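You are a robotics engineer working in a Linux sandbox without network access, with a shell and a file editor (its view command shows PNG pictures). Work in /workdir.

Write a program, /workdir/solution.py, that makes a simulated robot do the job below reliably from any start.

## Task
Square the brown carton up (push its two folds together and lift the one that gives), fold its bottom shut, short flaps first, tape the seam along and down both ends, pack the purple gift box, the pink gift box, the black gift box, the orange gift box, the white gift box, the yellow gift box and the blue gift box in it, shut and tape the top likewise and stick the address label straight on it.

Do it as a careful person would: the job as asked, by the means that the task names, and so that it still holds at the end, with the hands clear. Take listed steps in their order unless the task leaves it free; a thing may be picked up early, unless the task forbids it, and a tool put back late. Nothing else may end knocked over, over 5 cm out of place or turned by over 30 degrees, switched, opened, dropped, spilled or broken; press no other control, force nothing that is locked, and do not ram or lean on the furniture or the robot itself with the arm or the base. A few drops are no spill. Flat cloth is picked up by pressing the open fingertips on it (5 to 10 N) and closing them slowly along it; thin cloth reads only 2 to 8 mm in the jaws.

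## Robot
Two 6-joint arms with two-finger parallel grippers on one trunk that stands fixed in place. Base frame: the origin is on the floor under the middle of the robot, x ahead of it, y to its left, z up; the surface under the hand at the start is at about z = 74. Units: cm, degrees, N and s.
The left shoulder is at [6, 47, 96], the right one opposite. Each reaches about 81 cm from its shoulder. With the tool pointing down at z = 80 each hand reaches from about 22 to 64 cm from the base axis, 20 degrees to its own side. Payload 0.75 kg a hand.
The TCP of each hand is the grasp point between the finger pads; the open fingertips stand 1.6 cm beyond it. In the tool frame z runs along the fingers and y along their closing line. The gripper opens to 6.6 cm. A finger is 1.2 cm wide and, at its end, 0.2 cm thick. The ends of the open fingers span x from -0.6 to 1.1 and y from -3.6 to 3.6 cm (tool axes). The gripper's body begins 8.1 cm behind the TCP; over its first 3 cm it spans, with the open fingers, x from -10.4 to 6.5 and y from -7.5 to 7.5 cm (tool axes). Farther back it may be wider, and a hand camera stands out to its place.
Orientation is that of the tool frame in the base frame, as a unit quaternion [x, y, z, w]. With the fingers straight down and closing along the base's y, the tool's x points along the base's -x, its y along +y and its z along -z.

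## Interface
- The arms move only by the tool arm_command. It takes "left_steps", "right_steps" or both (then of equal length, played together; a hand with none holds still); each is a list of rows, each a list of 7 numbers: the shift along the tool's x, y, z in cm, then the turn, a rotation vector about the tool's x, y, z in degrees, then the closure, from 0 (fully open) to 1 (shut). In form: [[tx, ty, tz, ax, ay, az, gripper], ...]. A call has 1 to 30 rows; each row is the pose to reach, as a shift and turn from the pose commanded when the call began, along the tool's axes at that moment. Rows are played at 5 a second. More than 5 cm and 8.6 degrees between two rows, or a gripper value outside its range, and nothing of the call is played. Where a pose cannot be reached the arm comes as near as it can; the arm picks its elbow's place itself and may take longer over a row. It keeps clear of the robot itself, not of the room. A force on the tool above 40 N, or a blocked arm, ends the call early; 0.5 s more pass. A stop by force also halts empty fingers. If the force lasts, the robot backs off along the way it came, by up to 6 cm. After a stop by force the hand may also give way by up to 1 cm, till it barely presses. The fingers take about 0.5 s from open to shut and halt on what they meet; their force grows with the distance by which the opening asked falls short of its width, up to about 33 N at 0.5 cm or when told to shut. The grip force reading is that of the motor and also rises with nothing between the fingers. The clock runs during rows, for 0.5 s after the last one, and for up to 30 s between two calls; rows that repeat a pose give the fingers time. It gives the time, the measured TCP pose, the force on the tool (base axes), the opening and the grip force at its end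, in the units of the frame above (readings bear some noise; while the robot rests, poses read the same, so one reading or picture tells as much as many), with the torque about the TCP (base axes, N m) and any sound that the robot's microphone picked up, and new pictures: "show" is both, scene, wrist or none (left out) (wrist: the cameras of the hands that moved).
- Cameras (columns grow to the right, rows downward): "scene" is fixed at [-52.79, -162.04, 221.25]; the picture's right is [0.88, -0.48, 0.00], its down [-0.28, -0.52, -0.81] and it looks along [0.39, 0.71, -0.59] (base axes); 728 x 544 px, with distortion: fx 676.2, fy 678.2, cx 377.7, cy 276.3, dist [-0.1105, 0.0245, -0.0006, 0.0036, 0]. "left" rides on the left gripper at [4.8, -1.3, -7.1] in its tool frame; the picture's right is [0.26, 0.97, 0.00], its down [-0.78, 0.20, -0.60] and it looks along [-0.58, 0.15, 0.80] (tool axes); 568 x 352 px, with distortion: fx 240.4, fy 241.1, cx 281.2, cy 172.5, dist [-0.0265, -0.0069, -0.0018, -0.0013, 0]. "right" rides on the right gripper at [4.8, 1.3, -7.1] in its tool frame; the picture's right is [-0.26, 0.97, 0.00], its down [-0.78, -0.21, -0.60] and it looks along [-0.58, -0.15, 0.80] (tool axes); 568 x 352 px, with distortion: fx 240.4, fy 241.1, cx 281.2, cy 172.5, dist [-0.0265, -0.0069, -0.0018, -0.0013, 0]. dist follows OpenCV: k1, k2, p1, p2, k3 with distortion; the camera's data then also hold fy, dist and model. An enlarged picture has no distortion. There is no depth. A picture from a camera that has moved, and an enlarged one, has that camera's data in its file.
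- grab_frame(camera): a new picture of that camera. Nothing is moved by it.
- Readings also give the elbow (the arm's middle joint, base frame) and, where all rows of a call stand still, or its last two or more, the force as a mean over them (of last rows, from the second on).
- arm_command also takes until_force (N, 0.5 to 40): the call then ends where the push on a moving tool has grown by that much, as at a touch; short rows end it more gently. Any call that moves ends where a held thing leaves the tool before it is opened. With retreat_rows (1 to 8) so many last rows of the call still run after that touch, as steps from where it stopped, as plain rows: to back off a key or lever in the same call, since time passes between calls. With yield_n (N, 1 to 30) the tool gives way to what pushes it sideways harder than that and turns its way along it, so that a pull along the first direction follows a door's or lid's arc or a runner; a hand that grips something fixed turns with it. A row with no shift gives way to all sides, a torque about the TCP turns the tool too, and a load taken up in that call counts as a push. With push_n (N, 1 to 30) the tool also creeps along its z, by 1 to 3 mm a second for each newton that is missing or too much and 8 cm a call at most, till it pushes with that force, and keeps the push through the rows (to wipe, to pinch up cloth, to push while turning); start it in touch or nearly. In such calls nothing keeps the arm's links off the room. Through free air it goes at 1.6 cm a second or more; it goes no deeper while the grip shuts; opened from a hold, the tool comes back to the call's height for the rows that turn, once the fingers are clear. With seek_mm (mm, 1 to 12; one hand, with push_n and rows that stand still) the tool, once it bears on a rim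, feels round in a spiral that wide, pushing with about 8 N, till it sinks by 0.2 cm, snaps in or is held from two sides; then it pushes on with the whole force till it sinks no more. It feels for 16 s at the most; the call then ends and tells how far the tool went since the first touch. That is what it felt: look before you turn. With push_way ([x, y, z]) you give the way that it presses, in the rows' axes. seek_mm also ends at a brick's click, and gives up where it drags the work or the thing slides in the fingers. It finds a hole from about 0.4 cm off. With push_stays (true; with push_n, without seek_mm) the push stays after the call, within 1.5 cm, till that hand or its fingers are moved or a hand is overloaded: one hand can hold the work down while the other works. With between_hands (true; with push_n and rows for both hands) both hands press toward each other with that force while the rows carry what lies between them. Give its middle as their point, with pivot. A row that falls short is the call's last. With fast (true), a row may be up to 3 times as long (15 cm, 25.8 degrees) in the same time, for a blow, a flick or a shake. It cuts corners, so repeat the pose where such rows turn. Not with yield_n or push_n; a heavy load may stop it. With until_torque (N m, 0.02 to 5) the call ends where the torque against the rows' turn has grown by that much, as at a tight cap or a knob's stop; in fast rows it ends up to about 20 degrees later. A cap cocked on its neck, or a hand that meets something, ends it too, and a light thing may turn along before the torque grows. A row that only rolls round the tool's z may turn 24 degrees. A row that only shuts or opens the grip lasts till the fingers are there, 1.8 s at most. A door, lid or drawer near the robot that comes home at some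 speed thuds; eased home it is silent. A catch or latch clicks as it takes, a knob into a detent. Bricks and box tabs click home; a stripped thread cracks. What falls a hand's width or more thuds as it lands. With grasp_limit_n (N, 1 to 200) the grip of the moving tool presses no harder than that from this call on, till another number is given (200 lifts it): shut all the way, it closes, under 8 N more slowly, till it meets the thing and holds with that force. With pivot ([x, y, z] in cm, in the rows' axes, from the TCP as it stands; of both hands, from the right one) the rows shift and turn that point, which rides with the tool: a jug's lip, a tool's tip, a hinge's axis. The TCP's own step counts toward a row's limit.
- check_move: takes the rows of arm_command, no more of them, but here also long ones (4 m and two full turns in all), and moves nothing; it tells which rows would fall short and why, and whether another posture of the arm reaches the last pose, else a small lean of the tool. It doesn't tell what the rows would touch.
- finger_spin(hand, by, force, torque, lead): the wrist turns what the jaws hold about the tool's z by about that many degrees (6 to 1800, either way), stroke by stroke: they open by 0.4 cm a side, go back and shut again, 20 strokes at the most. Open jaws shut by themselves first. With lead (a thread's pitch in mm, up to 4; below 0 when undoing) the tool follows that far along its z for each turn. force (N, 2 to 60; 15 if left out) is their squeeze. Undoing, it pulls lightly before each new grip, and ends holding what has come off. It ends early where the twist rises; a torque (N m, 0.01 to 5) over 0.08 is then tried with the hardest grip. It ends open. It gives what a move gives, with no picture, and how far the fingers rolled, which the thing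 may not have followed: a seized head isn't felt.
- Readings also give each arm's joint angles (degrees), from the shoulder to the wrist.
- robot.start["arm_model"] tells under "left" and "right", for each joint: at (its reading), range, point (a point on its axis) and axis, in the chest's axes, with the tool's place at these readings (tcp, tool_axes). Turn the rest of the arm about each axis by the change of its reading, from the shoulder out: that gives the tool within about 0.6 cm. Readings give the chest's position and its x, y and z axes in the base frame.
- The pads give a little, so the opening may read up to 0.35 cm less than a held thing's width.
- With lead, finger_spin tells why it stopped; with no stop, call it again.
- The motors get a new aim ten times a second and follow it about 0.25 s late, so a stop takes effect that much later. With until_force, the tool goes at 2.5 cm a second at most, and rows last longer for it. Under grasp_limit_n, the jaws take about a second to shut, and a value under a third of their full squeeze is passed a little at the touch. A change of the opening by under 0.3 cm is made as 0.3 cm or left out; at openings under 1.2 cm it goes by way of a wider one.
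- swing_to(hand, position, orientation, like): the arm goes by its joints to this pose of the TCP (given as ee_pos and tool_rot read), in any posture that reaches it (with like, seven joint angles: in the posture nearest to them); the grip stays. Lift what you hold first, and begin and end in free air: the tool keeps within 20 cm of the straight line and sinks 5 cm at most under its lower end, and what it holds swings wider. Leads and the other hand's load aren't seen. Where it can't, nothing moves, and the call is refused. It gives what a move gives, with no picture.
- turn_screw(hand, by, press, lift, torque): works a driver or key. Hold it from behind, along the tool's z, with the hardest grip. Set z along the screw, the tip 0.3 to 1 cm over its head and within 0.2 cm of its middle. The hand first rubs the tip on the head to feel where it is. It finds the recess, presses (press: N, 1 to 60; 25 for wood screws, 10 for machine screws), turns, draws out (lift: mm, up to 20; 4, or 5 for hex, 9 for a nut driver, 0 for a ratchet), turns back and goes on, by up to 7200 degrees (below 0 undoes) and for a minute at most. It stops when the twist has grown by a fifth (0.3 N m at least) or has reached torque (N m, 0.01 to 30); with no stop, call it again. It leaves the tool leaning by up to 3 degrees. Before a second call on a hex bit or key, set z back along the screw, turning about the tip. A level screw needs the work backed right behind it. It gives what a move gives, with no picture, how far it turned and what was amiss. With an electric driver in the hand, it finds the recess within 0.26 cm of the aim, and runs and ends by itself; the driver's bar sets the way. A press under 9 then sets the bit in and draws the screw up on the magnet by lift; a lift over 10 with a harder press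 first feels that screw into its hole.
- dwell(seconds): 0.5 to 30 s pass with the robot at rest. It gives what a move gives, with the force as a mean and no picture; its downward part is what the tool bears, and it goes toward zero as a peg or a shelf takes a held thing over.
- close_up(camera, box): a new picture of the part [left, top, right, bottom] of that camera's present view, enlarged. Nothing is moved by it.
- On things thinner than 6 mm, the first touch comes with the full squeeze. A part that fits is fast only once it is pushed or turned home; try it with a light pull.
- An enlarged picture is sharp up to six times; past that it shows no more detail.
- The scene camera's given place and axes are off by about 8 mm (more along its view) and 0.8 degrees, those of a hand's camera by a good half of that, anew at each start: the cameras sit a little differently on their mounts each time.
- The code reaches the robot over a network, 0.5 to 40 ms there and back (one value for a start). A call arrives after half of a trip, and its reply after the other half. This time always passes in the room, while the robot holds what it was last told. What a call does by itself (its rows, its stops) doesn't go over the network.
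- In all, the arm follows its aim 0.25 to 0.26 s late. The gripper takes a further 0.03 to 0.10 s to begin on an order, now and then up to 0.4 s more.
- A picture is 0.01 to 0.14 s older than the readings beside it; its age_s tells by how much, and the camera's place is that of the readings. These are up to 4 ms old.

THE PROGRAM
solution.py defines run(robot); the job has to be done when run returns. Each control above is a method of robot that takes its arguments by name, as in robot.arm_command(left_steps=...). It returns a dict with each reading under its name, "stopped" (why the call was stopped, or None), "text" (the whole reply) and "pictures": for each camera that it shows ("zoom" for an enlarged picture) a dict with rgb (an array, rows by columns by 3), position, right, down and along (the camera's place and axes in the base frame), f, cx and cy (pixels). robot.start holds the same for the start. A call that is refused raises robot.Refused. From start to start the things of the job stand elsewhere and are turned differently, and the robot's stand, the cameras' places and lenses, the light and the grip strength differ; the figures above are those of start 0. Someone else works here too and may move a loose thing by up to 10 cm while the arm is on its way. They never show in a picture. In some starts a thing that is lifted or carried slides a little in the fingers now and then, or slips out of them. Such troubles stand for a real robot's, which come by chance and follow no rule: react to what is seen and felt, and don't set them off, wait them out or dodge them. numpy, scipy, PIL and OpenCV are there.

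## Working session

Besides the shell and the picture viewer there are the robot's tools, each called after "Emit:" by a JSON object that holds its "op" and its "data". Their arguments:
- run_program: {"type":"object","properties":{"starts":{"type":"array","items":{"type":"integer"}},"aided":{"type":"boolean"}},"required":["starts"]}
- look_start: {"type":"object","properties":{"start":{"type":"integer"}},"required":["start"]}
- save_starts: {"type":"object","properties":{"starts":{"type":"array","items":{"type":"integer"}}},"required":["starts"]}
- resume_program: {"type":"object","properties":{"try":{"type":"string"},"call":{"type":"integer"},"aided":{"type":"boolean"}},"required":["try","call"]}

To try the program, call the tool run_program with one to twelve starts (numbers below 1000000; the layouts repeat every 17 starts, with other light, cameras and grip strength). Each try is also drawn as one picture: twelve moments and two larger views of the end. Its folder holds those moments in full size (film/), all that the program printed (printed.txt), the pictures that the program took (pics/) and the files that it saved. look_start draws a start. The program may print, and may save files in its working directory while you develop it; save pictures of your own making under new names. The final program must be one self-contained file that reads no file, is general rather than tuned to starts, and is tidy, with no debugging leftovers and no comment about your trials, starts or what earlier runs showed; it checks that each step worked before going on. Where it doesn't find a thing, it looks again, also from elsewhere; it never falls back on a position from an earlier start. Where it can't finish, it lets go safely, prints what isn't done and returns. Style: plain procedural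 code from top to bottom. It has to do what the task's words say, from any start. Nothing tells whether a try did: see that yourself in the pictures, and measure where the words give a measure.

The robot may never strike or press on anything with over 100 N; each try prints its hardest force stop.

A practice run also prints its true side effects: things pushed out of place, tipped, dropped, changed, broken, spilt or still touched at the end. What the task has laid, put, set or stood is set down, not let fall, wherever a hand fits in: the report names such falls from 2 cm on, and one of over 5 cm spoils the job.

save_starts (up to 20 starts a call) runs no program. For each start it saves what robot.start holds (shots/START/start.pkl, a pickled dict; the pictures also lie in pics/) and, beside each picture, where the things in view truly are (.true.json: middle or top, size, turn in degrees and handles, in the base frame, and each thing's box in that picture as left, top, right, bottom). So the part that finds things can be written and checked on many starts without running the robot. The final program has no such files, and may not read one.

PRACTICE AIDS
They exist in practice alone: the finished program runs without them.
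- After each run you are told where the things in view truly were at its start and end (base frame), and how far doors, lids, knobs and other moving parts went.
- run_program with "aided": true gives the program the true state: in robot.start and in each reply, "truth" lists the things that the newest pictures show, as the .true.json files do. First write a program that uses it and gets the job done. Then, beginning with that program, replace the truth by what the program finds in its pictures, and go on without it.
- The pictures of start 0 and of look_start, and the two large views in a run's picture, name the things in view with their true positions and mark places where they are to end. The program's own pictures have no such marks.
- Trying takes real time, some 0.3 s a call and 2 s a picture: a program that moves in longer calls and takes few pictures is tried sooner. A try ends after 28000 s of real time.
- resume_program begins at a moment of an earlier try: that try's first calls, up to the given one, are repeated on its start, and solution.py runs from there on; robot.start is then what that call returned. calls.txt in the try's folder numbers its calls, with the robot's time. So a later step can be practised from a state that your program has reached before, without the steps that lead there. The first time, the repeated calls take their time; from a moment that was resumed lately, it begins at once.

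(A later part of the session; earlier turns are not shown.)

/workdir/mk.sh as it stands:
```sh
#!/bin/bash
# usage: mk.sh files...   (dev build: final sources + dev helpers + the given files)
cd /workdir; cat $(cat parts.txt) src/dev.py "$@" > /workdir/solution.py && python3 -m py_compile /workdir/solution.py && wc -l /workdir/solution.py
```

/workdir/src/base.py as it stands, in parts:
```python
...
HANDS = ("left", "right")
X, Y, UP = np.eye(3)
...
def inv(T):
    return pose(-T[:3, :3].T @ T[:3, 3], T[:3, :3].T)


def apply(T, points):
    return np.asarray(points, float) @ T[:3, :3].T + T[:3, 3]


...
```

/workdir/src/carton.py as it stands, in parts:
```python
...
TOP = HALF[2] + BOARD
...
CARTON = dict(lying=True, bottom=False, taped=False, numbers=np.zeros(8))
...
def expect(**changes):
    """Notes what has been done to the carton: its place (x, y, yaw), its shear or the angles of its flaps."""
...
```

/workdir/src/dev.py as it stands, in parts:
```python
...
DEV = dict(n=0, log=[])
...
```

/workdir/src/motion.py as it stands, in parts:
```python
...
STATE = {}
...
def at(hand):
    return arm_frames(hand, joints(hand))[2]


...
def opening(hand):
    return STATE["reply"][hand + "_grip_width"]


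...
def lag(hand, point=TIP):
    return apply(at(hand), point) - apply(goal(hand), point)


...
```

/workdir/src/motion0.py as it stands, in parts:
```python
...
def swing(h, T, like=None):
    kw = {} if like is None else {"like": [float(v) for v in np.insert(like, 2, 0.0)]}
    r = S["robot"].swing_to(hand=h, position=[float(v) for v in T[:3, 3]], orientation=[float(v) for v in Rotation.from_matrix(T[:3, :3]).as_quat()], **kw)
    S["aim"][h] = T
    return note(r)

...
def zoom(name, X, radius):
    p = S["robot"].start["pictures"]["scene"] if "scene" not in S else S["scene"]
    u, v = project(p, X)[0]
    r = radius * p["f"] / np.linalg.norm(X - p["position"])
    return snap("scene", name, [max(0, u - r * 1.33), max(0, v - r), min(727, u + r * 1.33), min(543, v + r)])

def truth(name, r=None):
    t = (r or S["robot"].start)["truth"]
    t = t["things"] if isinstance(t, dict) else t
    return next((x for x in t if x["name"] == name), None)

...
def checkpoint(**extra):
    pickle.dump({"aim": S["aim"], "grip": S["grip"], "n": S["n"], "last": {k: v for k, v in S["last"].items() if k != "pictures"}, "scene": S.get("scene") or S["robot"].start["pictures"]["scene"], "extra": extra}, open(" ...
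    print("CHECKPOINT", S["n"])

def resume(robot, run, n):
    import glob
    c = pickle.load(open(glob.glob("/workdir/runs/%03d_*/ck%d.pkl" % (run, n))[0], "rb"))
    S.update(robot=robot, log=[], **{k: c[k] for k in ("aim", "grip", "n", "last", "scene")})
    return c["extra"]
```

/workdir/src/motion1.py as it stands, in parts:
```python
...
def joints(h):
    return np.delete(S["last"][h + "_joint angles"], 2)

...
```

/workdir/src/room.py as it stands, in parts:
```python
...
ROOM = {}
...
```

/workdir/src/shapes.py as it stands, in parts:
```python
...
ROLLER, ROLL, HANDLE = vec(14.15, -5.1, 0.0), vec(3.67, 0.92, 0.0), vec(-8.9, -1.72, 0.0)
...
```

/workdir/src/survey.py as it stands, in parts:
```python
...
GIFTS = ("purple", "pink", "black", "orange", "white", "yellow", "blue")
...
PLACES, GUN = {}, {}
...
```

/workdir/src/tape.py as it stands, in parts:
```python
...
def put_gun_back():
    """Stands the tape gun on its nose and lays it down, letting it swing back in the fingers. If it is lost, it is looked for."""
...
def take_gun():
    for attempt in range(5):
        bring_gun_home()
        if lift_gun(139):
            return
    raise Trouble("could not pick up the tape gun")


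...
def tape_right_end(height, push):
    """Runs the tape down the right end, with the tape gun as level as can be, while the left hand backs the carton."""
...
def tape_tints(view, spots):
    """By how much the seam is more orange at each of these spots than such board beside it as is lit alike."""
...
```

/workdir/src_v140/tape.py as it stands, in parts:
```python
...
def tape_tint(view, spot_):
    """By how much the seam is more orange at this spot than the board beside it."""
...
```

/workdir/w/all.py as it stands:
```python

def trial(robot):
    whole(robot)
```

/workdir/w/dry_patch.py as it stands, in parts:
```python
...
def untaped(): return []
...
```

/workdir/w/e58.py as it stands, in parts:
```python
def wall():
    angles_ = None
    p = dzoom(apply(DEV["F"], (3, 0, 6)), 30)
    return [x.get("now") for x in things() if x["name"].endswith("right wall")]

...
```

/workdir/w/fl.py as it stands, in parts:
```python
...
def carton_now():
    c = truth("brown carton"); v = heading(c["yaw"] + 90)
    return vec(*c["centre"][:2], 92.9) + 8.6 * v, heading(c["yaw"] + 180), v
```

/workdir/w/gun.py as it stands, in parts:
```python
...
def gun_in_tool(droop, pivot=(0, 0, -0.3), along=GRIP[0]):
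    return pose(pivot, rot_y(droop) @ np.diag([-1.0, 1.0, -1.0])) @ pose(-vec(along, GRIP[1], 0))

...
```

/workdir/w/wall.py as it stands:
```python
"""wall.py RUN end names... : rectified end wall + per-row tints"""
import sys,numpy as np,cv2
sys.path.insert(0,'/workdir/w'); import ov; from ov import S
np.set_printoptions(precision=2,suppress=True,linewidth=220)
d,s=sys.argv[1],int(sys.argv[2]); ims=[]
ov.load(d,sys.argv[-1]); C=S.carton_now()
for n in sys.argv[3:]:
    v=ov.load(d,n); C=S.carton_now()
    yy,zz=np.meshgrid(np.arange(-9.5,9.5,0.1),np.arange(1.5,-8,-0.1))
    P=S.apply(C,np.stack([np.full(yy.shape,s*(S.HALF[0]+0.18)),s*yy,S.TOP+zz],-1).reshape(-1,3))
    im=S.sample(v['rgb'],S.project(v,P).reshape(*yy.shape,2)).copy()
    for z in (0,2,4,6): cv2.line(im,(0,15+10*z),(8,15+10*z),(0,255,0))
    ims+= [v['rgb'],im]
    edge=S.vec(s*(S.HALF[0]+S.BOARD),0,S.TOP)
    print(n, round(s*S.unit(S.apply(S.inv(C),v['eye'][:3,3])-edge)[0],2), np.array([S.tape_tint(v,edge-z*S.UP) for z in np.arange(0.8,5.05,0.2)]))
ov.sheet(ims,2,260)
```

View /workdir/runs/152_start412/film.png

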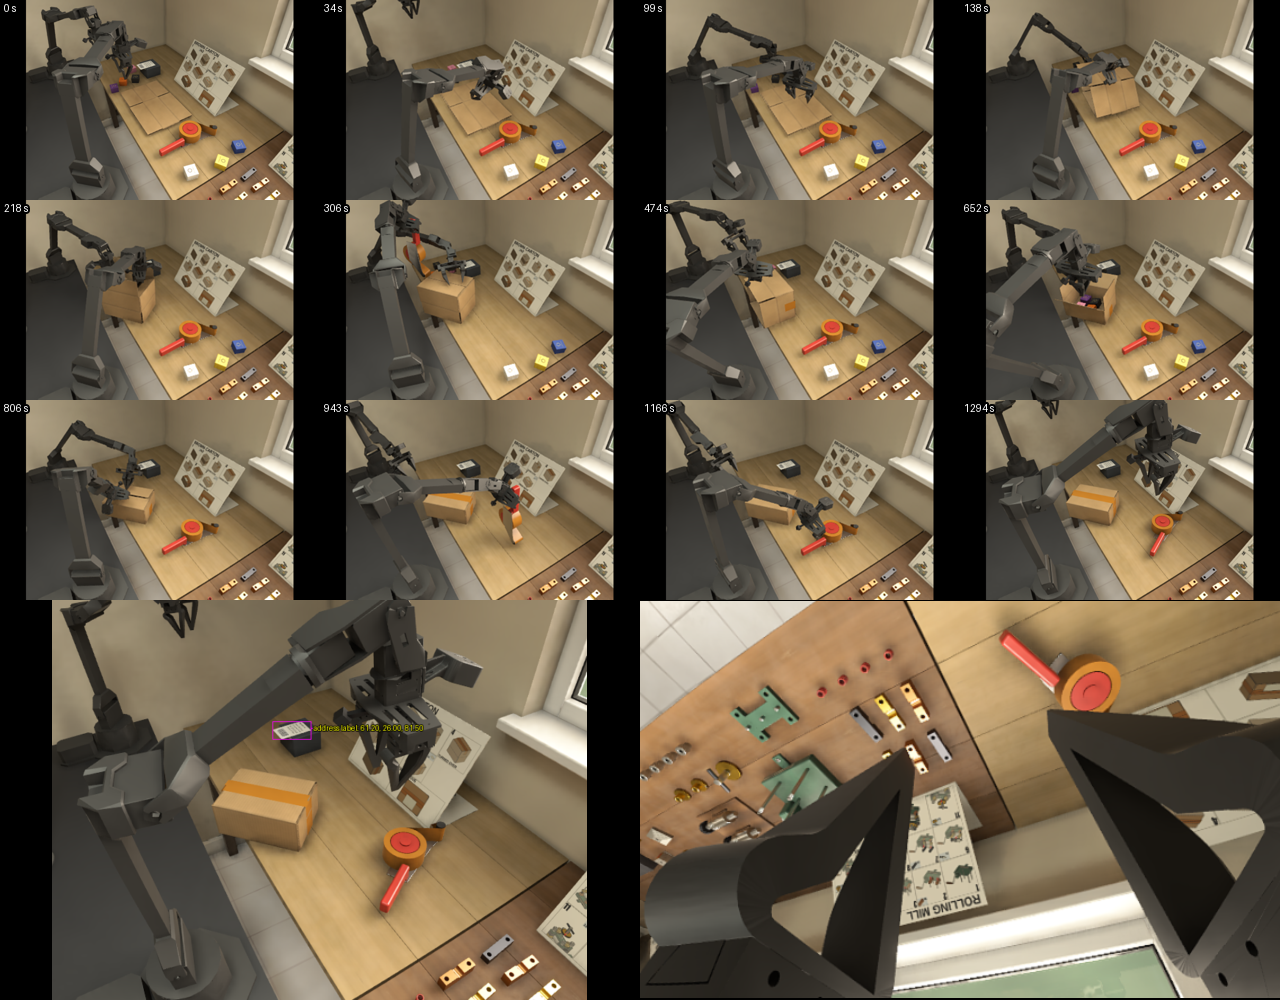

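View /workdir/runs/152_start417/film.png

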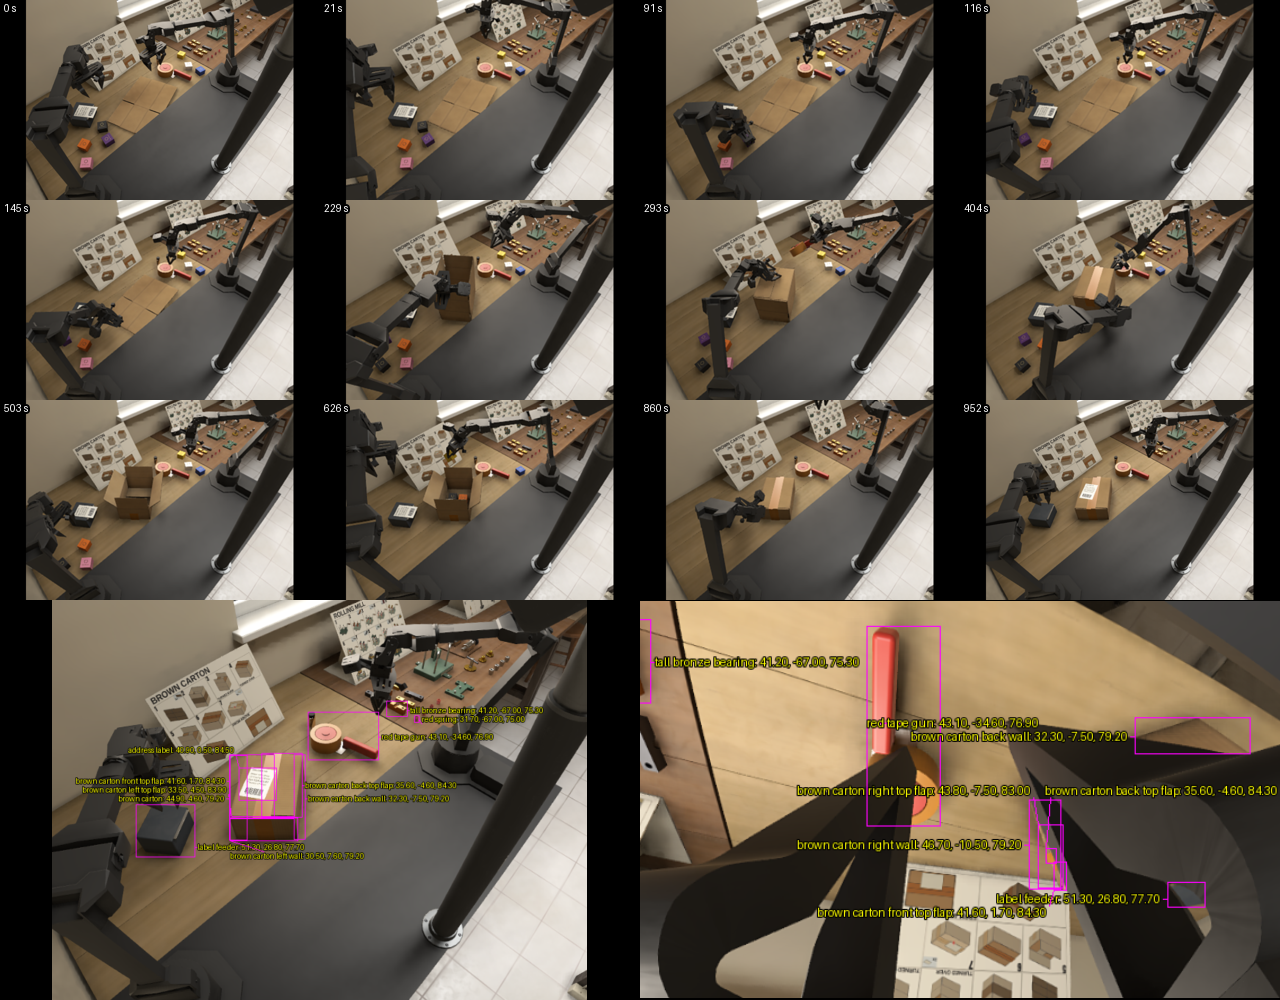

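```bash
cd /workdir; ./mk.sh w/all.py
awk 'NR>560' runs/152_start412/calls.txt | awk '{printf "%s:%s%s ", $1, substr($4,1,1), (NR%10==0? "("$2")":"")}' | fold -w 220
```

```text
2804 /workdir/solution.py
561:a 562:a 563:a 564:a 565:g 566:c 567:a 568:a 569:a 570:a(873.0) 571:a 572:a 573:a 574:a 575:a 576:g 577:c 578:s 579:s 580:a(888.2) 581:s 582:s 583:g 584:c 585:a 586:a 587:a 588:a 589:a 590:a(898.9) 591:a 592:a 593:a 5
94:a 595:a 596:g 597:c 598:s 599:a 600:a(916.2) 601:a 602:a 603:g 604:c 605:s 606:g 607:s 608:g 609:c 610:s(926.3) 611:g 612:s 613:g 614:s 615:g 616:a 617:s 618:g 619:c 620:a(935.3) 621:a 622:a 623:a 624:a 625:g 626:c 62
7:a 628:a 629:a 630:g(950.1) 631:c 632:s 633:a 634:s 635:s 636:s 637:s 638:g 639:c 640:a(962.7) 641:a 642:a 643:a 644:a 645:a 646:a 647:a 648:a 649:a 650:a(975.6) 651:a 652:g 653:c 654:s 655:s 656:s 657:s 658:s 659:a 660
:a(996.6) 661:a 662:a 663:g 664:c 665:s 666:g 667:s 668:s 669:g 670:c(1007.0) 671:s 672:g 673:s 674:g 675:s 676:g 677:a 678:s 679:g 680:c(1015.9) 681:a 682:a 683:a 684:a 685:a 686:g 687:c 688:a 689:a 690:a(1032.8) 691:g 
692:c 693:s 694:a 695:s 696:s 697:s 698:g 699:c 700:a(1043.9) 701:a 702:a 703:a 704:a 705:a 706:a 707:a 708:a 709:a 710:a(1055.7) 711:a 712:a 713:g 714:c 715:s 716:s 717:s 718:s 719:s 720:a(1074.6) 721:a 722:a 723:a 724:
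g 725:c 726:s 727:g 728:s 729:s 730:g(1089.7) 731:c 732:s 733:g 734:s 735:g 736:s 737:g 738:a 739:s 740:g(1098.6) 741:c 742:a 743:a 744:a 745:a 746:a 747:g 748:c 749:s 750:a(1114.8) 751:s 752:s 753:g 754:c 755:a 756:a 75
7:a 758:a 759:a 760:a(1126.8) 761:a 762:a 763:a 764:a 765:a 766:a 767:a 768:a 769:g 770:c(1139.8) 771:s 772:s 773:a 774:a 775:a 776:a 777:g 778:c 779:s 780:g(1153.9) 781:s 782:g 783:c 784:s 785:g 786:s 787:g 788:s 789:g 
790:a(1164.3) 791:s 792:g 793:c 794:a 795:a 796:a 797:a 798:a 799:g 800:c(1178.2) 801:a 802:a 803:a 804:g 805:c 806:s 807:a 808:s 809:s 810:s(1192.3) 811:g 812:c 813:a 814:a 815:a 816:a 817:a 818:a 819:a 820:a(1202.0) 82
1:a 822:a 823:a 824:g 825:c 826:s 827:a 828:a 829:a 830:a(1221.9) 831:g 832:c 833:s 834:g 835:s 836:g 837:c 838:s 839:g 840:s(1229.1) 841:g 842:s 843:g 844:a 845:s 846:g 847:c 848:a 849:a 850:a(1241.8) 851:a 852:a 853:g 
854:c 855:a 856:a 857:a 858:g 859:c 860:s(1252.7) 861:a 862:s 863:s 864:s 865:s 866:s 867:s 868:a 869:a 870:a(1268.7) 871:g 872:c 873:s 874:s 875:g 876:c 877:s 878:g 879:s 880:s(1277.3) 881:g 882:s 883:s 884:g 885:s 886:
c 887:a 888:a 889:a 890:s(1291.7) 891:a 892:a 893:s 
```

Emit:
{"op": "run_program", "data": {"starts": [412,417]}}

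```text
start 412: the program ran to its end; ended at 386 s after 259 calls; force stops 0; side effects: none; picture: runs/153_start412/film.png
truly, at the start (base frame, cm): purple gift box middle [34.4, 19.1, 75.9], turned -100.0 degrees; brown carton inside top [45.2, 2.5, 82.8], turned -90.0 degrees; pink gift box middle [53.7, 35.1, 75.9], turned -176.0 degrees; black gift box middle [50.8, 21.8, 75.9], turned -122.0 degrees; orange gift box middle [42.2, 23.1, 75.9], turned -117.0 degrees; white gift box middle [42.0, -54.1, 75.9], turned 75.0 degrees; yellow gift box middle [56.1, -57.3, 75.9], turned -148.0 degrees; blue gift box middle [68.8, -55.2, 75.9], turned 67.0 degrees; address label middle [61.2, 26.0, 81.5], turned -90.0 degrees; brown carton back bottom flap middle [40.3, -14.5, 75.2], turned to 0.0 degrees (shut 90.0, open 0.0); brown carton right bottom flap middle [40.7, -18.0, 74.5], turned to -0.0 degrees (shut 90.0, open 0.0); brown carton back wall middle [49.7, -14.5, 75.2], turned to 178.0 degrees (shut 90.0, open 0.0); brown carton left bottom flap middle [40.7, 6.0, 74.9], turned to 0.0 degrees (shut 90.0, open 0.0); brown carton right wall middle [49.7, -18.0, 74.5], turned to 2.0 degrees (shut 90.0, open 0.0); brown carton front bottom flap middle [40.3, 2.5, 74.2], turned to 0.0 degrees (shut 90.0, open 0.0); brown carton left wall middle [49.7, 6.0, 74.9], turned to 2.0 degrees (shut 90.0, open 0.0)
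truly, at the end (base frame, cm): brown carton middle [29.0, -7.1, 87.6], turned -53.0 degrees; brown carton inside top [36.0, -1.9, 92.1], turned -53.0 degrees; pink gift box middle [53.7, 35.1, 75.9], turned -176.0 degrees; white gift box middle [42.0, -54.1, 75.9], turned 75.0 degrees; yellow gift box middle [56.1, -57.3, 75.9], turned -148.0 degrees; blue gift box middle [68.2, -64.1, 75.9], turned 173.0 degrees; address label middle [61.2, 26.0, 81.5], turned -90.0 degrees; brown carton left wall middle [28.9, 7.6, 87.6], turned to 87.7 degrees (shut 90.0, open 0.0); brown carton left bottom flap middle [31.3, 4.1, 91.4], turned to 102.1 degrees (shut 90.0, open 0.0); brown carton back bottom flap middle [39.9, 0.2, 92.7], turned to 90.3 degrees (shut 90.0, open 0.0); brown carton back wall middle [43.3, 2.8, 87.6], turned to 92.3 degrees (shut 90.0, open 0.0); brown carton left top flap middle [28.9, 7.6, 78.7], turned to -0.0 degrees (shut 90.0, open 0.0); brown carton front bottom flap middle [32.5, -4.5, 92.7], turned to 90.5 degrees (shut 90.0, open 0.0); brown carton back top flap middle [43.2, 2.8, 78.3], turned to 1.1 degrees (shut 90.0, open 0.0); brown carton right bottom flap middle [41.1, -8.4, 91.4], turned to 102.2 degrees (shut 90.0, open 0.0); label feeder middle [63.8, 26.0, 77.7], turned -90.0 degrees
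truly, parts that move: brown carton back bottom flap turns from 90 (shut) to 0 (open) degrees: 0 at the start, -4.3 to 90.6 on the way, 90.3 at the end; brown carton right bottom flap turns from 90 (shut) to 0 (open) degrees: -0 at the start, -0 to 163.1 on the way, 102.2 at the end; brown carton back wall turns from 90 (shut) to 0 (open) degrees: 178 at the start, 45 to 178 on the way, 92.3 at the end; brown carton left bottom flap turns from 90 (shut) to 0 (open) degrees: 0 at the start, -0.3 to 162.6 on the way, 102.1 at the end; brown carton right wall turns from 90 (shut) to 0 (open) degrees: 2 at the start, 2 to 135 on the way, 87.7 at the end; brown carton front bottom flap turns from 90 (shut) to 0 (open) degrees: 0 at the start, -1.5 to 90.6 on the way, 90.5 at the end; brown carton left wall turns from 90 (shut) to 0 (open) degrees: 2 at the start, 2 to 135 on the way, 87.7 at the end; brown carton back top flap turns from 90 (shut) to 0 (open) degrees: 0 at the start, 0 to 1.1 on the way, 1.1 at the end

start 417: the program ran to its end; ended at 970 s after 651 calls; force stops 0; side effects: none; picture: runs/153_start417/film.png
truly, at the start (base frame, cm): brown carton middle [31.7, 3.4, 74.2], turned -70.0 degrees; purple gift box middle [29.1, 25.8, 75.9], turned -6.0 degrees; brown carton inside top [27.5, 1.9, 82.8], turned -70.0 degrees; pink gift box middle [25.9, 41.0, 75.9], turned -132.0 degrees; black gift box middle [37.9, 23.2, 75.9], turned -122.0 degrees; orange gift box middle [35.4, 36.3, 75.9], turned 116.0 degrees; white gift box middle [36.6, -48.9, 75.9], turned -130.0 degrees; yellow gift box middle [48.9, -55.7, 75.9], turned 14.0 degrees; blue gift box middle [27.3, -50.7, 75.9], turned 168.0 degrees; address label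 middle [49.3, 25.2, 81.5], turned -53.0 degrees; brown carton back wall middle [37.5, -12.6, 75.2], turned to 178.0 degrees (shut 90.0, open 0.0); brown carton back bottom flap middle [28.7, -15.8, 75.2], turned to 0.0 degrees (shut 90.0, open 0.0); brown carton back top flap middle [46.3, -9.4, 75.2], turned to 0.0 degrees (shut 90.0, open 0.0); brown carton front bottom flap middle [22.9, 0.2, 74.2], turned to 0.0 degrees (shut 90.0, open 0.0); brown carton left top flap middle [38.9, 9.8, 74.9], turned to 0.0 degrees (shut 90.0, open 0.0); label feeder middle [51.3, 26.8, 77.7], turned -53.0 degrees
truly, at the end (base frame, cm): brown carton middle [45.4, 4.2, 79.2], turned -49.0 degrees; address label middle [42.3, 0.7, 84.5], turned -138.0 degrees; label feeder middle [51.3, 26.7, 77.7], turned -54.0 degrees; brown carton left top flap middle [34.0, 4.2, 83.9], turned to 89.9 degrees (shut 90.0, open 0.0); brown carton left wall middle [31.0, 7.4, 79.2], turned to 87.8 degrees (shut 90.0, open 0.0); red tape gun middle [42.5, -34.8, 76.9], turned 9.0 degrees; brown carton front top flap middle [42.2, 1.3, 84.3], turned to 90.0 degrees (shut 90.0, open 0.0); brown carton back wall middle [32.8, -7.7, 79.2], turned to 92.2 degrees (shut 90.0, open 0.0); brown carton back top flap middle [36.0, -4.9, 84.3], turned to 90.2 degrees (shut 90.0, open 0.0); brown carton left bottom flap middle [34.0, 4.2, 74.5], turned to 89.7 degrees (shut 90.0, open 0.0); brown carton right top flap middle [44.2, -7.8, 83.1], turned to 100.9 degrees (shut 90.0, open 0.0); brown carton right wall middle [47.1, -10.9, 79.2], turned to 87.8 degrees (shut 90.0, open 0.0); red spring middle [31.7, -67.0, 75.0], turned -90.0 degrees; tall bronze bearing middle [41.2, -67.0, 75.3], turned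 -90.0 degrees
truly, parts that move: brown carton back wall turns from 90 (shut) to 0 (open) degrees: 178 at the start, 45 to 178 on the way, 92.2 at the end; brown carton back bottom flap turns from 90 (shut) to 0 (open) degrees: 0 at the start, -4.8 to 90.6 on the way, 90 at the end; brown carton back top flap turns from 90 (shut) to 0 (open) degrees: 0 at the start, -79.7 to 90.6 on the way, 90.2 at the end; brown carton front bottom flap turns from 90 (shut) to 0 (open) degrees: 0 at the start, -1.4 to 90.6 on the way, 90 at the end; brown carton left top flap turns from 90 (shut) to 0 (open) degrees: 0 at the start, 0 to 100.1 on the way, 89.9 at the end; brown carton left wall turns from 90 (shut) to 0 (open) degrees: 2 at the start, 2 to 135 on the way, 87.8 at the end; brown carton left bottom flap turns from 90 (shut) to 0 (open) degrees: 0 at the start, 0 to 162.4 on the way, 89.7 at the end; brown carton front top flap turns from 90 (shut) to 0 (open) degrees: 0 at the start, -79.3 to 90.3 on the way, 90 at the end
```

```bash
cd /workdir; cut -c1-200 runs/153_start412/printed.txt; echo; tail -8 runs/153_start417/printed.txt | cut -c1-200; cat src/setup.py | sed -n 150,261p
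```

```text
CHECKPOINT 42
== 0 lay_ready t=103 CHECKPOINT 79
stopped: stopped in row 14 (right hand): the force on the tool changed by as much as was asked; the commanded pose now lies on the row's line, as far along as the tool got
inspect [ 49.8  -3.3 -95.7  -2.8   0.2   1.1   1.5  -2.8] [np.float64(0.72), np.float64(0.48), np.float64(0.3), np.float64(0.31)]
== 1 square t=161 CHECKPOINT 112
inspect [ 36.1  -2.2 -49.2   3.6   1.3  -0.5   0.3  -2.5] [np.float64(0.67), np.float64(0.18)]
== 2 stand_up t=191 CHECKPOINT 128
inspect [ 35.9  -2.  -51.2   2.   -1.6  -1.1 106.1 106.3] [np.float64(0.74)]
== 3 crease_short_flaps t=224 CHECKPOINT 142
glance [ 36.1  -1.8 -52.8   0.9  90.1  91.6 106.4 106.5] 0.71
== 4 fold_long_flaps t=249 CHECKPOINT 155
gun [133.1   0.9   1.1  -0.3   0.3] 0.2 0.71
gun [134.1   1.    1.   -0.5   0.3] 0.2 0.71
gun [135.    1.5   1.2  -0.1  -0.8] 0.4 0.68
   press -9.6 -4.9 [-1.7 -0.  -0.1] 2.24
   press -8.9 -4.9 [-1.7  0.  -0.1] 2.28
   press -8.2 -4.9 [-2.  -0.1 -0.1] 2.32
   press -7.6 -4.9 [-2.5 -0.2 -0.2] 2.33
   press -7.6 -3.0 [-2.4 -0.3 -0.1] 2.34
   press -7.6 -1.2 [-2.4 -0.3 -0.1] 2.34
gun [134.9   1.7   1.3  -0.3   0.5] 0.3 0.71
glance [ 36.   -1.9 -52.5   1.7  90.3  89.2 106.1 104.1] 0.65
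glance [ 36.   -1.8 -52.6   1.9  90.7  89.8 106.6 106.6] 0.71
glance [ 36.   -1.9 -52.9   1.8  88.9  88.5 106.1 106.3] 0.51
   slope (-6, -6) 0.9722710392528655
gun [134.8   1.7   1.8   0.3  -0.6] 0.3 0.69
   press 13.0 -0.7 [1.  0.6 0.7] 2.18
   press 12.3 -0.7 [1.6 0.9 1. ] 2.18
   press 12.3 -0.7 [1.6 0.9 1.1] 2.18
   press 12.3 -2.9 [1.6 1.  0.9] 2.18
   press 12.3 -4.6 [1.6 1.  0.9] 2.18
   press 12.3 -5.9 [1.6 1.  0.9] 2.18
gun [136.6   1.6   1.5  -0.5  -2.1] 0.3 0.69
230 swing_to stopped stopped (right hand): the held thing left the tool; the commanded pose is now the measured one
stopped: stopped (right hand): the held thing left the tool; the commanded pose is now the measured one
fallen [ 70.5 -20.3 -96.2  -3.  176.4  -0.3] 0.50/0.18 0.50/0.18 0.27/0.16 0.25/0.16
TROUBLE 250 the tape gun is out of reach ['whole', 'tape_shut', 'tape_seam', 'bring_gun_home', 'lift_gun']
CHECKPOINT 250
                                                                                                                                                                                                        

== 10 tape_shut t=869 CHECKPOINT 567
style (30, -20, 1) 0.98
label [ 0.  -0.1  1.3 -1.8 15.  -0.2  0.7] 0.47
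inspect [ 38.8  -2.2 -49.   -2.1  88.8  89.3  98.6 101.5] [np.float64(0.61)]
lies [ 0.3 -0.3  0.6  5.5] 0.54
== 11 stick_label t=961 CHECKPOINT 641
ALL DONE
                                                                                                                                                                                                        
        flip = max((1, -1), key=lambda flip: rate("right", [pusher_way(F, along, flip, angle)], (*ignore, "left"), gap=1.0)[0])
        way = set_out("right", [pusher_way(F, along, flip, angle)], (*ignore, "left"), gap=1.0)
        move(left[1], way[1])
        land("left", left[2])
        if angle < 8:
            way = break_folds(F, along, flip, 0.7 - 0.12 * attempt, 26 + 1.5 * attempt)
        else:
            move(right=way[2:4], cm=0.7)
            way = way[4:]
        if way:
            press_over(F, way)
        move(left=[shifted(goal("left"), F[:3, :3] @ shift) for shift in ((-1.5, 0, 2), (-6, 0, 16))])
        expect(place=(*apply(F, (5, 0, 0))[:2], CARTON["numbers"][2]), shear=0.0)
        inspect(7.0, [dict(CARTON, numbers=numbers) for numbers in varied(CARTON["numbers"], 3, (20, 40, 88))], shear=(-20, 88))
        if angle_of("shear") < 9:
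            return
    raise Trouble("the carton would not stay square")


def standing_way(C, S, flip, slant):
    """The left hand takes the upper long flap of the lying carton C and swings it up till it stands at S."""
    G = pose((-4.5, HALF[1], 11.2), tool_axes(rot_y(-slant) @ -UP, flip * Y))
    first = C @ pose(G[:3, 3], rot_x(-12) @ G[:3, :3])
    last = S @ pose(G[:3, 3], rot_x(-11) @ G[:3, :3])
    back = shifted(first, -6 * (C @ G)[:3, 2])
    way = [shifted(back, 6 * UP), back, first]
    for t in np.linspace(0, 1, 7):
        T, tilts = blend(first, last, t), np.radians(89 * t + vec(0, 4, 8))
        way.append(pose((*T[:2, 3], TABLE + 2 + (17.2 * np.cos(tilts) + (11.5 + S[2, 3] - TABLE) * np.sin(tilts)).max()), T[:3, :3]))
    return way + [shifted(S @ G, -0.3 * UP)]


def standing_ways(C, place):
    return [standing_way(C, upright_pose(*place), flip, slant) for slant in (25, 40, 55, 10) for flip in (1, -1)]


def stand_up():
    """Stands the lying carton up at the workplace, with the flaps that face the robot on top."""
    for attempt in range(4):
        fingers("left", 0.0)
        stand_aside("right", upright_pose(*workplace())[None, :3, 3])
        way = set_out("left", standing_ways(carton_now(), workplace()), SHELL)
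        move(left=way[1])
        move(left=way[2], cm=1.5)
        fingers("left", 1.0, 6, grasp_limit_n=200)
        move(left=way[3:], cm=1.5, degrees=4)
        fingers("left", 0.5)
        move(left=shifted(goal("left"), 7 * UP - 4 * goal("left")[:3, 2]))
        before = dict(CARTON)
        CARTON["lying"] = False
        expect(place=workplace())
        inspect(4.0, [before])
        if not CARTON["lying"]:
            return set_straight()
    raise Trouble("could not stand the carton up")


def set_straight():
    """Takes the standing carton by its near long flap, and draws it to the workplace if it is off."""
    for attempt in range(3):
        off = CARTON["numbers"][:3] - workplace()
        if np.hypot(*off[:2]) < 1.6 and abs(off[2]) < 4:
            return
        C, S = carton_now(), upright_pose(*workplace())
        grips = [hinge_of("near")[0] @ pose((0, 0, 0), rot_x(-angle_of("near"))) @ pose((0, 0, 6.8), tool_axes(lean(X, slant), flip * Y))
                 for slant in (0, 20, -20, 35, -35) for flip in (1, -1)]
        fingers("right", 0.3)
        stand_aside("left", S[None, :3, 3])
        way = set_out("right", [[C @ G @ pose((0, 0, -6))] + [blend(C, S, t) @ G for t in (0, 0.33, 0.66, 1)] for G in grips], SHELL)
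        move(right=way[1], cm=1.5)
        fingers("right", 1.0, 5, grasp_limit_n=200)
        move(right=way[2:], cm=1.0, degrees=3)
        fingers("right", 0.5)
        move(right=goal("right") @ pose((0, 0, -7)))
        expect(place=workplace())
        inspect(4.0)


def tipping_way(hand, C, L, flip, swing_):
    """A shut hand presses the back of a finger on an end wall, and rolls the carton from C onto its far wall, at L."""
    way_in = SIDE[hand] * X
    hold = lambda gap: put((0.25, flip * 0.2, 1.6), vec(0, -5.3, 0.3) - way_in * (HALF[0] + 0.3 + gap),
                           rot_x(swing_) @ tool_axes(lean(way_in, 28), flip * way_in))
    way = [shifted(C @ hold(3), 4 * UP), C @ hold(2), C @ hold(-0.8)]
    for t in np.linspace(0, 1, 10):
        B = blend(C, pose(L[:3, 3], L[:3, :3] @ rot_x(90)), t) @ pose((0, 0, 0), rot_x(-90 * t))
        low = apply(B, [(0, y, z) for y in (-8.9, 8.9) for z in (-13.7, 5.2)])[:, 2].min()
        way.append(shifted(B, (TABLE + 1.5 - low) * UP) @ hold(-0.8))
    return way + [L @ hold(-0.8), L @ hold(2), shifted(L @ hold(3), 8 * UP)]


def tip_over():
    """Rolls the carton between both hands from its open top onto its side, with that top toward the robot."""
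    place = vec(workplace()[0] + 4, -3, -90)
    for attempt in range(4):
        C, L = carton_now(), flat_pose(*place, TABLE + HALF[1] + BOARD) @ pose((0, 0, 0), rot_x(-90))
        for hand in HANDS:
            fingers(hand, 1.0)
        ways = {hand: [tipping_way(hand, C, L, flip, swing_) for swing_ in (60, 50) for flip in (1, -1)] for hand in HANDS}
        left, right = set_out_both(ways, SHELL)
        move(left[1], right[1], hold=2)
        move(left[2], right[2], cm=1.0)
        move(left[3:-3], right[3:-3], cm=2.0, degrees=4)
        move(left[-3:-1], right[-3:-1], cm=1.0)
        move(left[-1], right[-1])
        before = dict(CARTON)
        CARTON.update(lying=True, bottom=True, taped=False)
        expect(place=place, shear=0, **dict.fromkeys(FLAPS, 0))
        inspect(4.0, [before])
        if CARTON["lying"]:
            return
    raise Trouble("could not turn the carton over")
```

View /workdir/runs/153_start412/film.png

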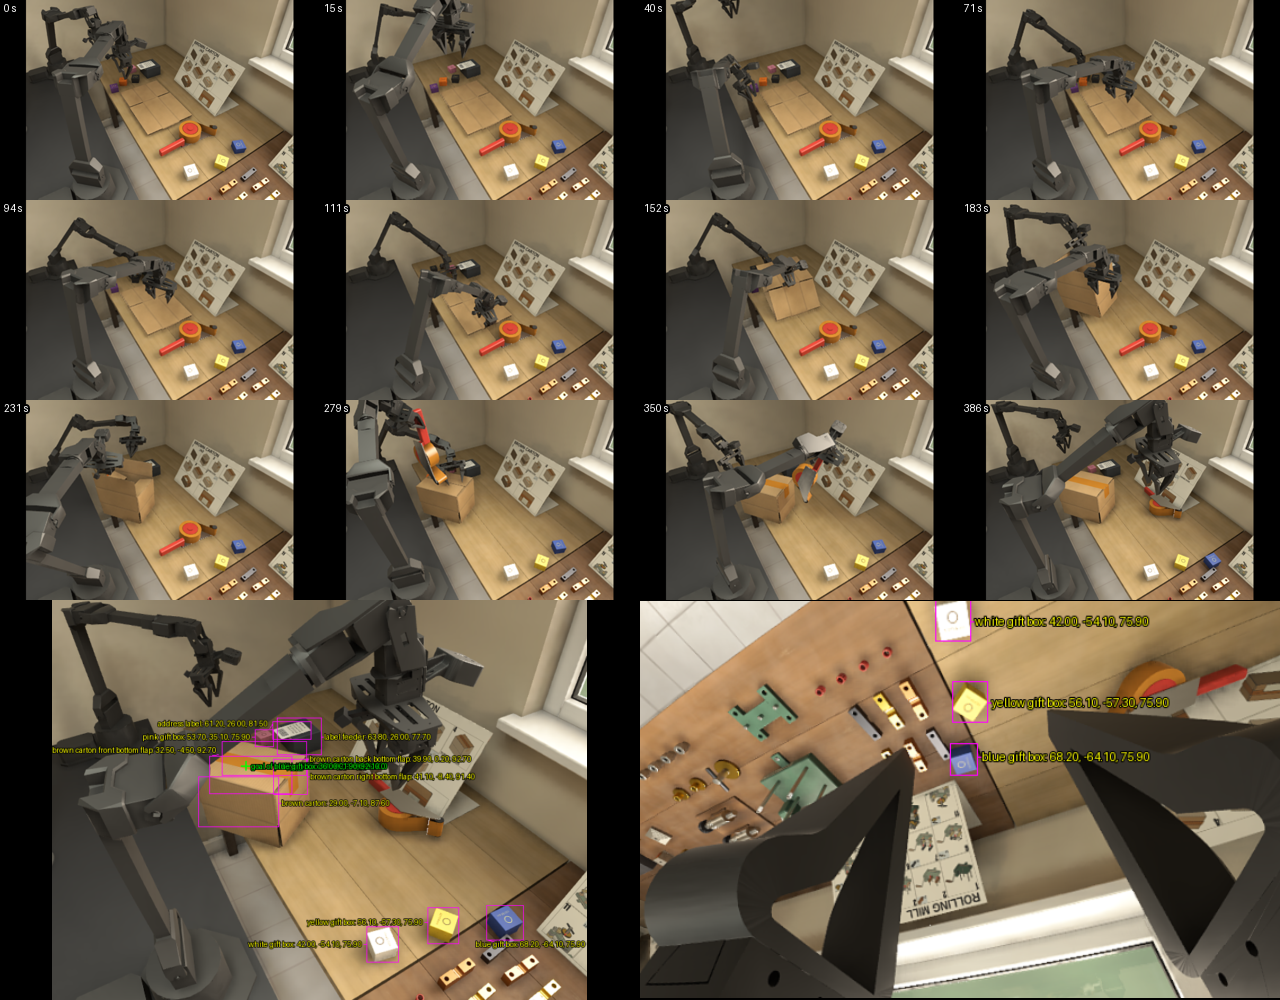

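```bash
cd /workdir; cat > w/x4.py <<'EOF'

def trial(robot):
    resume(robot, 153, 155)
    STATE["reply"] = robot.start
    DEV["n"] = int(open("/workdir/w/at.txt").read())
    for name in GIFTS: PLACES.pop(name, None); ROOM.pop(name, None)
    for h in HANDS:
        STATE[h].update(grip=0.0, q=joints(h), goal=at(h), aim=at(h), busy=False); swing(h, joints(h))
    CARTON.update(lying=False, bottom=True, taped=True)
    expect(place=(37.5, -4, -49), shear=-2.3, near=90, far=90, lefthand=90, righthand=102)
    print(untaped())
    checkpoint()
EOF
echo 604 > w/at.txt; ./mk.sh w/all.py w/x4.py
```

```text
2816 /workdir/solution.py
```

Emit:
{"op": "resume_program", "data": {"try": "152_start412", "call": 604}}

```text
start 412: the program ran to its end; ended at 933 s after 13 calls; force stops 1, the hardest at 40 N; side effects: none; picture: runs/154_start412/film.png
truly, at the start (base frame, cm): purple gift box middle [34.4, 19.1, 75.9], turned -100.0 degrees; brown carton inside top [45.2, 2.5, 82.8], turned -90.0 degrees; pink gift box middle [53.7, 35.1, 75.9], turned -176.0 degrees; black gift box middle [50.8, 21.8, 75.9], turned -122.0 degrees; orange gift box middle [42.2, 23.1, 75.9], turned -117.0 degrees; white gift box middle [42.0, -54.1, 75.9], turned 75.0 degrees; yellow gift box middle [56.1, -57.3, 75.9], turned -148.0 degrees; blue gift box middle [68.8, -55.2, 75.9], turned 67.0 degrees; address label middle [61.2, 26.0, 81.5], turned -90.0 degrees; brown carton back bottom flap middle [40.3, -14.5, 75.2], turned to 0.0 degrees (shut 90.0, open 0.0); brown carton right bottom flap middle [40.7, -18.0, 74.5], turned to -0.0 degrees (shut 90.0, open 0.0); brown carton back wall middle [49.7, -14.5, 75.2], turned to 178.0 degrees (shut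 90.0, open 0.0); brown carton left bottom flap middle [40.7, 6.0, 74.9], turned to 0.0 degrees (shut 90.0, open 0.0); brown carton right wall middle [49.7, -18.0, 74.5], turned to 2.0 degrees (shut 90.0, open 0.0); brown carton front bottom flap middle [40.3, 2.5, 74.2], turned to 0.0 degrees (shut 90.0, open 0.0); brown carton left wall middle [49.7, 6.0, 74.9], turned to 2.0 degrees (shut 90.0, open 0.0)
truly, at the end (base frame, cm): brown carton middle [43.0, 2.6, 79.2], turned -47.0 degrees; address label middle [61.2, 26.0, 81.5], turned -90.0 degrees; brown carton left wall middle [28.5, 5.3, 79.2], turned to 87.7 degrees (shut 90.0, open 0.0); brown carton right wall middle [45.2, -12.5, 79.2], turned to 87.7 degrees (shut 90.0, open 0.0); brown carton right top flap middle [42.2, -9.5, 82.9], turned to 103.1 degrees (shut 90.0, open 0.0); brown carton left top flap middle [31.6, 2.3, 83.9], turned to 90.0 degrees (shut 90.0, open 0.0); red tape gun middle [52.0, -37.5, 76.9], turned 3.0 degrees; brown carton back top flap middle [33.9, -6.8, 84.3], turned to 90.2 degrees (shut 90.0, open 0.0); brown carton left bottom flap middle [31.6, 2.3, 74.5], turned to 89.7 degrees (shut 90.0, open 0.0); brown carton front top flap middle [39.8, -0.3, 84.3], turned to 90.1 degrees (shut 90.0, open 0.0); brown carton back wall middle [30.8, -9.7, 79.2], turned to 92.3 degrees (shut 90.0, open 0.0); brown carton back bottom flap middle [33.9, -6.8, 74.2], turned to 90.0 degrees (shut 90.0, open 0.0); brown carton front bottom flap middle [39.8, -0.3, 74.2], turned to 90.0 degrees (shut 90.0, open 0.0); leaflet middle [83.6, -12.0, 87.3], turned -90.0 degrees
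truly, parts that move: brown carton back bottom flap turns from 90 (shut) to 0 (open) degrees: 0 at the start, -4.5 to 90.6 on the way, 90 at the end; brown carton right bottom flap turns from 90 (shut) to 0 (open) degrees: -0 at the start, -0 to 163.1 on the way, 89.7 at the end; brown carton back wall turns from 90 (shut) to 0 (open) degrees: 178 at the start, 45 to 178 on the way, 92.3 at the end; brown carton left bottom flap turns from 90 (shut) to 0 (open) degrees: 0 at the start, -0.3 to 162.7 on the way, 89.7 at the end; brown carton right wall turns from 90 (shut) to 0 (open) degrees: 2 at the start, 2 to 135 on the way, 87.7 at the end; brown carton front bottom flap turns from 90 (shut) to 0 (open) degrees: 0 at the start, -1.5 to 90.6 on the way, 90 at the end; brown carton left wall turns from 90 (shut) to 0 (open) degrees: 2 at the start, 2 to 135 on the way, 87.7 at the end; brown carton back top flap turns from 90 (shut) to 0 (open) degrees: 0 at the start, -80 to 90.6 on the way, 90.2 at the end
```

```bash
cd /workdir; cut -c1-200 runs/154_start412/printed.txt; ls runs/154_start412/*.pkl; python3 - <<'EOF'
import re
s=open('/workdir/w/wall.py').read()
s=s.replace("np.array([S.tape_tint(v,edge-z*S.UP) for z in np.arange(0.8,5.05,0.2)])","S.tape_tints(v,[edge-z*S.UP for z in np.arange(0.8,5.05,0.1)])[::2]")
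open('/workdir/w/wall.py','w').write(s)
EOF
python3 w/wall.py 154_start412 1 $(ls runs/154_start412/[rz][0-9]*.pkl | xargs -n1 basename | sed 's/.pkl//' | sort -k1.2)
```

```text
inspect [ 36.7  -3.5 -46.7  -2.7  86.7  89.   89.9 102.1] [np.float64(0.61)]
tape {'left': True, 'right': False, 'top': np.True_}
['right']
CHECKPOINT 617
                                                                                                                                                                                                        
runs/154_start412/ck617.pkl
runs/154_start412/l608.pkl
runs/154_start412/l613.pkl
runs/154_start412/log.pkl
runs/154_start412/r610.pkl
runs/154_start412/r615.pkl
runs/154_start412/r617.pkl
runs/154_start412/z611.pkl
r610 -0.18 [ 0.11  0.14  0.15  0.17  0.18  0.19  0.2   0.2   0.21  0.23  0.14  0.03  0.04  0.03 -0.01 -0.01 -0.49 -0.55 -0.55 -0.53 -0.53 -0.54]
z611 0.31 [0.01 0.01 0.   0.01 0.01 0.01 0.01 0.01 0.02 0.05 0.08 0.16 0.27 0.29 0.29 0.24 0.25 0.26 0.26 0.27 0.28 0.29]
r615 0.8 [0.55 0.56 0.55 0.54 0.55 0.56 0.54 0.31 0.08 0.01 0.01 0.01 0.01 0.01 0.01 0.01 0.01 0.01 0.01 0.05 0.27 0.48]
r617 0.6 [0.57 0.56 0.56 0.55 0.56 0.56 0.55 0.42 0.16 0.04 0.01 0.01 0.01 0.01 0.01 0.01 0.01 0.01 0.01 0.03 0.1  0.38]
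```

View /workdir/w/m.png

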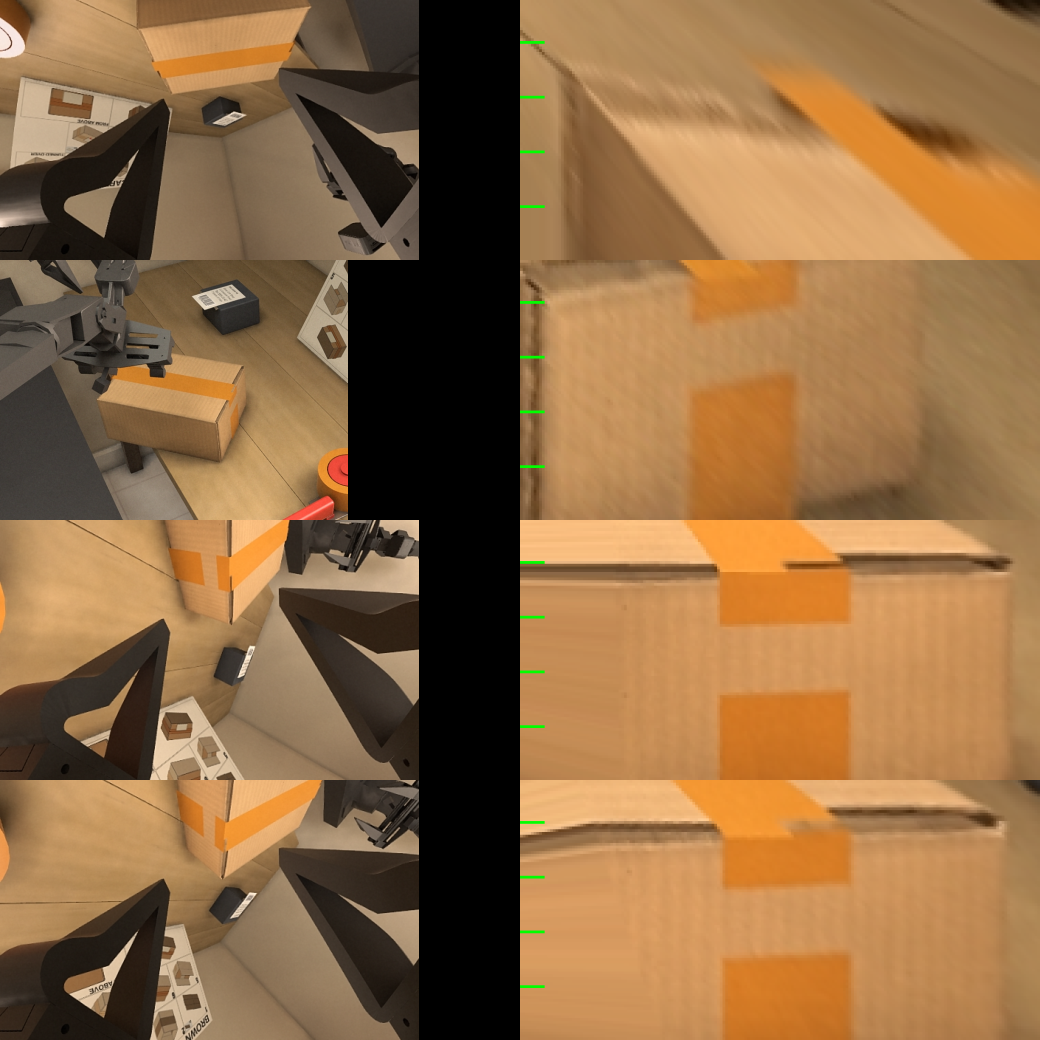

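```bash
cd /workdir; cat > w/x5.py <<'EOF'

_roll = roll
def roll(*places):
    _roll(*places); C = inv(carton_now()); K0 = gun_in_tool(*GUN["seat"])
    v = zoom(apply(carton_now(), (15, 0, 3)), 13)
    t = truth("red tape gun")
    print("  ", DEV["n"], "cmd", np.round(places[-1], 1), "read", (apply(C @ at("right") @ K0, ROLLER) - TOP * UP).round(1), "w", opening("right"), "left lag", (C[:3, :3] @ lag("left")).round(1),
          "gun read", apply(C @ at("right") @ K0, (0, 0, 0)).round(1), t and apply(C, t["centre"]).round(1), t and (t.get("yaw"), t.get("tilt")))

def trial(robot):
    resume(robot, 154, 617)
    GUN["aside"] = -0.6
    take_gun()
    checkpoint()
    tape_right_end(-0.9, 1.8)
    put_gun_back()
    print(untaped())
    checkpoint()
EOF
./mk.sh w/all.py w/x5.py; tail -3 runs/154_start412/calls.txt; sed -n 1,54p src/shapes.py
```

```text
2822 /workdir/solution.py
615 931.1 s grab_frame
616 932.7 s swing_to
617 932.7 s grab_frame


# ---------------------------------------------------------------- the things

GIFT = vec(5.0, 5.0, 3.8)
ROLLER, ROLL, HANDLE = vec(14.15, -5.1, 0.0), vec(3.67, 0.92, 0.0), vec(-8.9, -1.72, 0.0)


def gift_pose(x, y, yaw, tipped=False, rise=0.0):
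    """The middle of a gift box's underside; a tipped box lies on its side, with its top toward -y."""
    return flat_pose(x, y, yaw, TABLE + rise) @ (pose((0, GIFT[2] / 2, GIFT[1] / 2), rot_x(90)) if tipped else np.eye(4))


def gift_at(B):
    return [block(B, GIFT * (-0.5, -0.5, 0), GIFT * (0.5, 0.5, 1))]


def gift_solids(*place):
    return gift_at(gift_pose(*place))


def flat_solids(x, y, yaw):
    """The flat carton about the middle of the long wall that it lies on: x toward its right fold."""
    T = flat_pose(x, y, yaw)
    return [block(T, (5.25, -13.65, 1.0), (29.1, 13.65, 1.37)),
            block(T @ pose((-12, 0, 0.55), rot_y(-2)), (-0.1, -13.3, -0.17), (16.75, 13.3, 0.17))]


def gun_solids(T):
    """The tape gun about its middle: x from the handle to the roller, z along the roll's axis, away from the side plate."""
    angles = np.radians(np.arange(16) // 4 * 90 + np.tile((10, 35, 55, 80), 4))
    ring = np.column_stack([np.cos(angles), np.sin(angles)])
    handle = prism(T @ pose(HANDLE, np.roll(np.eye(3), 1, 0)), 0.7 * ring + np.sign(ring) * (0.45, 0.9), -6.35, 6.35)
    plate = prism(T, [(-3.8, -3.1), (9.6, -4.55), (9.6, -1.5), (3.7, 2.6), (-3.8, 2.25)], -2.9, -2.65)
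    return [handle, drum(T, ROLL, 5.4, -2.4, 2.4), drum(T, ROLL, 3.78, 2.3, 2.42), drum(T, ROLLER, 1.2, -2.6, 2.6, 16), plate]


def gun_pose(x, y, yaw, pitch=0.0, roll=0.0, rise=0.0):
    """The middle of the tape gun. It belongs on its side plate; the last three numbers tell how it lies after a fall."""
    return flat_pose(x, y, yaw, TABLE + 2.9 + rise) @ pose((0, 0, 0), rot_y(pitch) @ rot_x(roll))


def lying_gun_solids(*place):
    return gun_solids(gun_pose(*place))


def feeder_solids(x, y, yaw):
    """The feeder, and the label that it offers toward its -y."""
    T = flat_pose(x, y, yaw)
    return [block(T, (-5.9, -5.0, 0), (5.9, 5.8, 7.3)), block(T, (-3.8, -8.3, 7.48), (3.8, 3.1, 7.5))]


def easel_solids(x, y, yaw):
    return [block(flat_pose(x, y, yaw) @ pose((0, 0, 0), rot_y(28.5)), (0, -21.1, 0), (0.3, 21.1, 30.3))]
```

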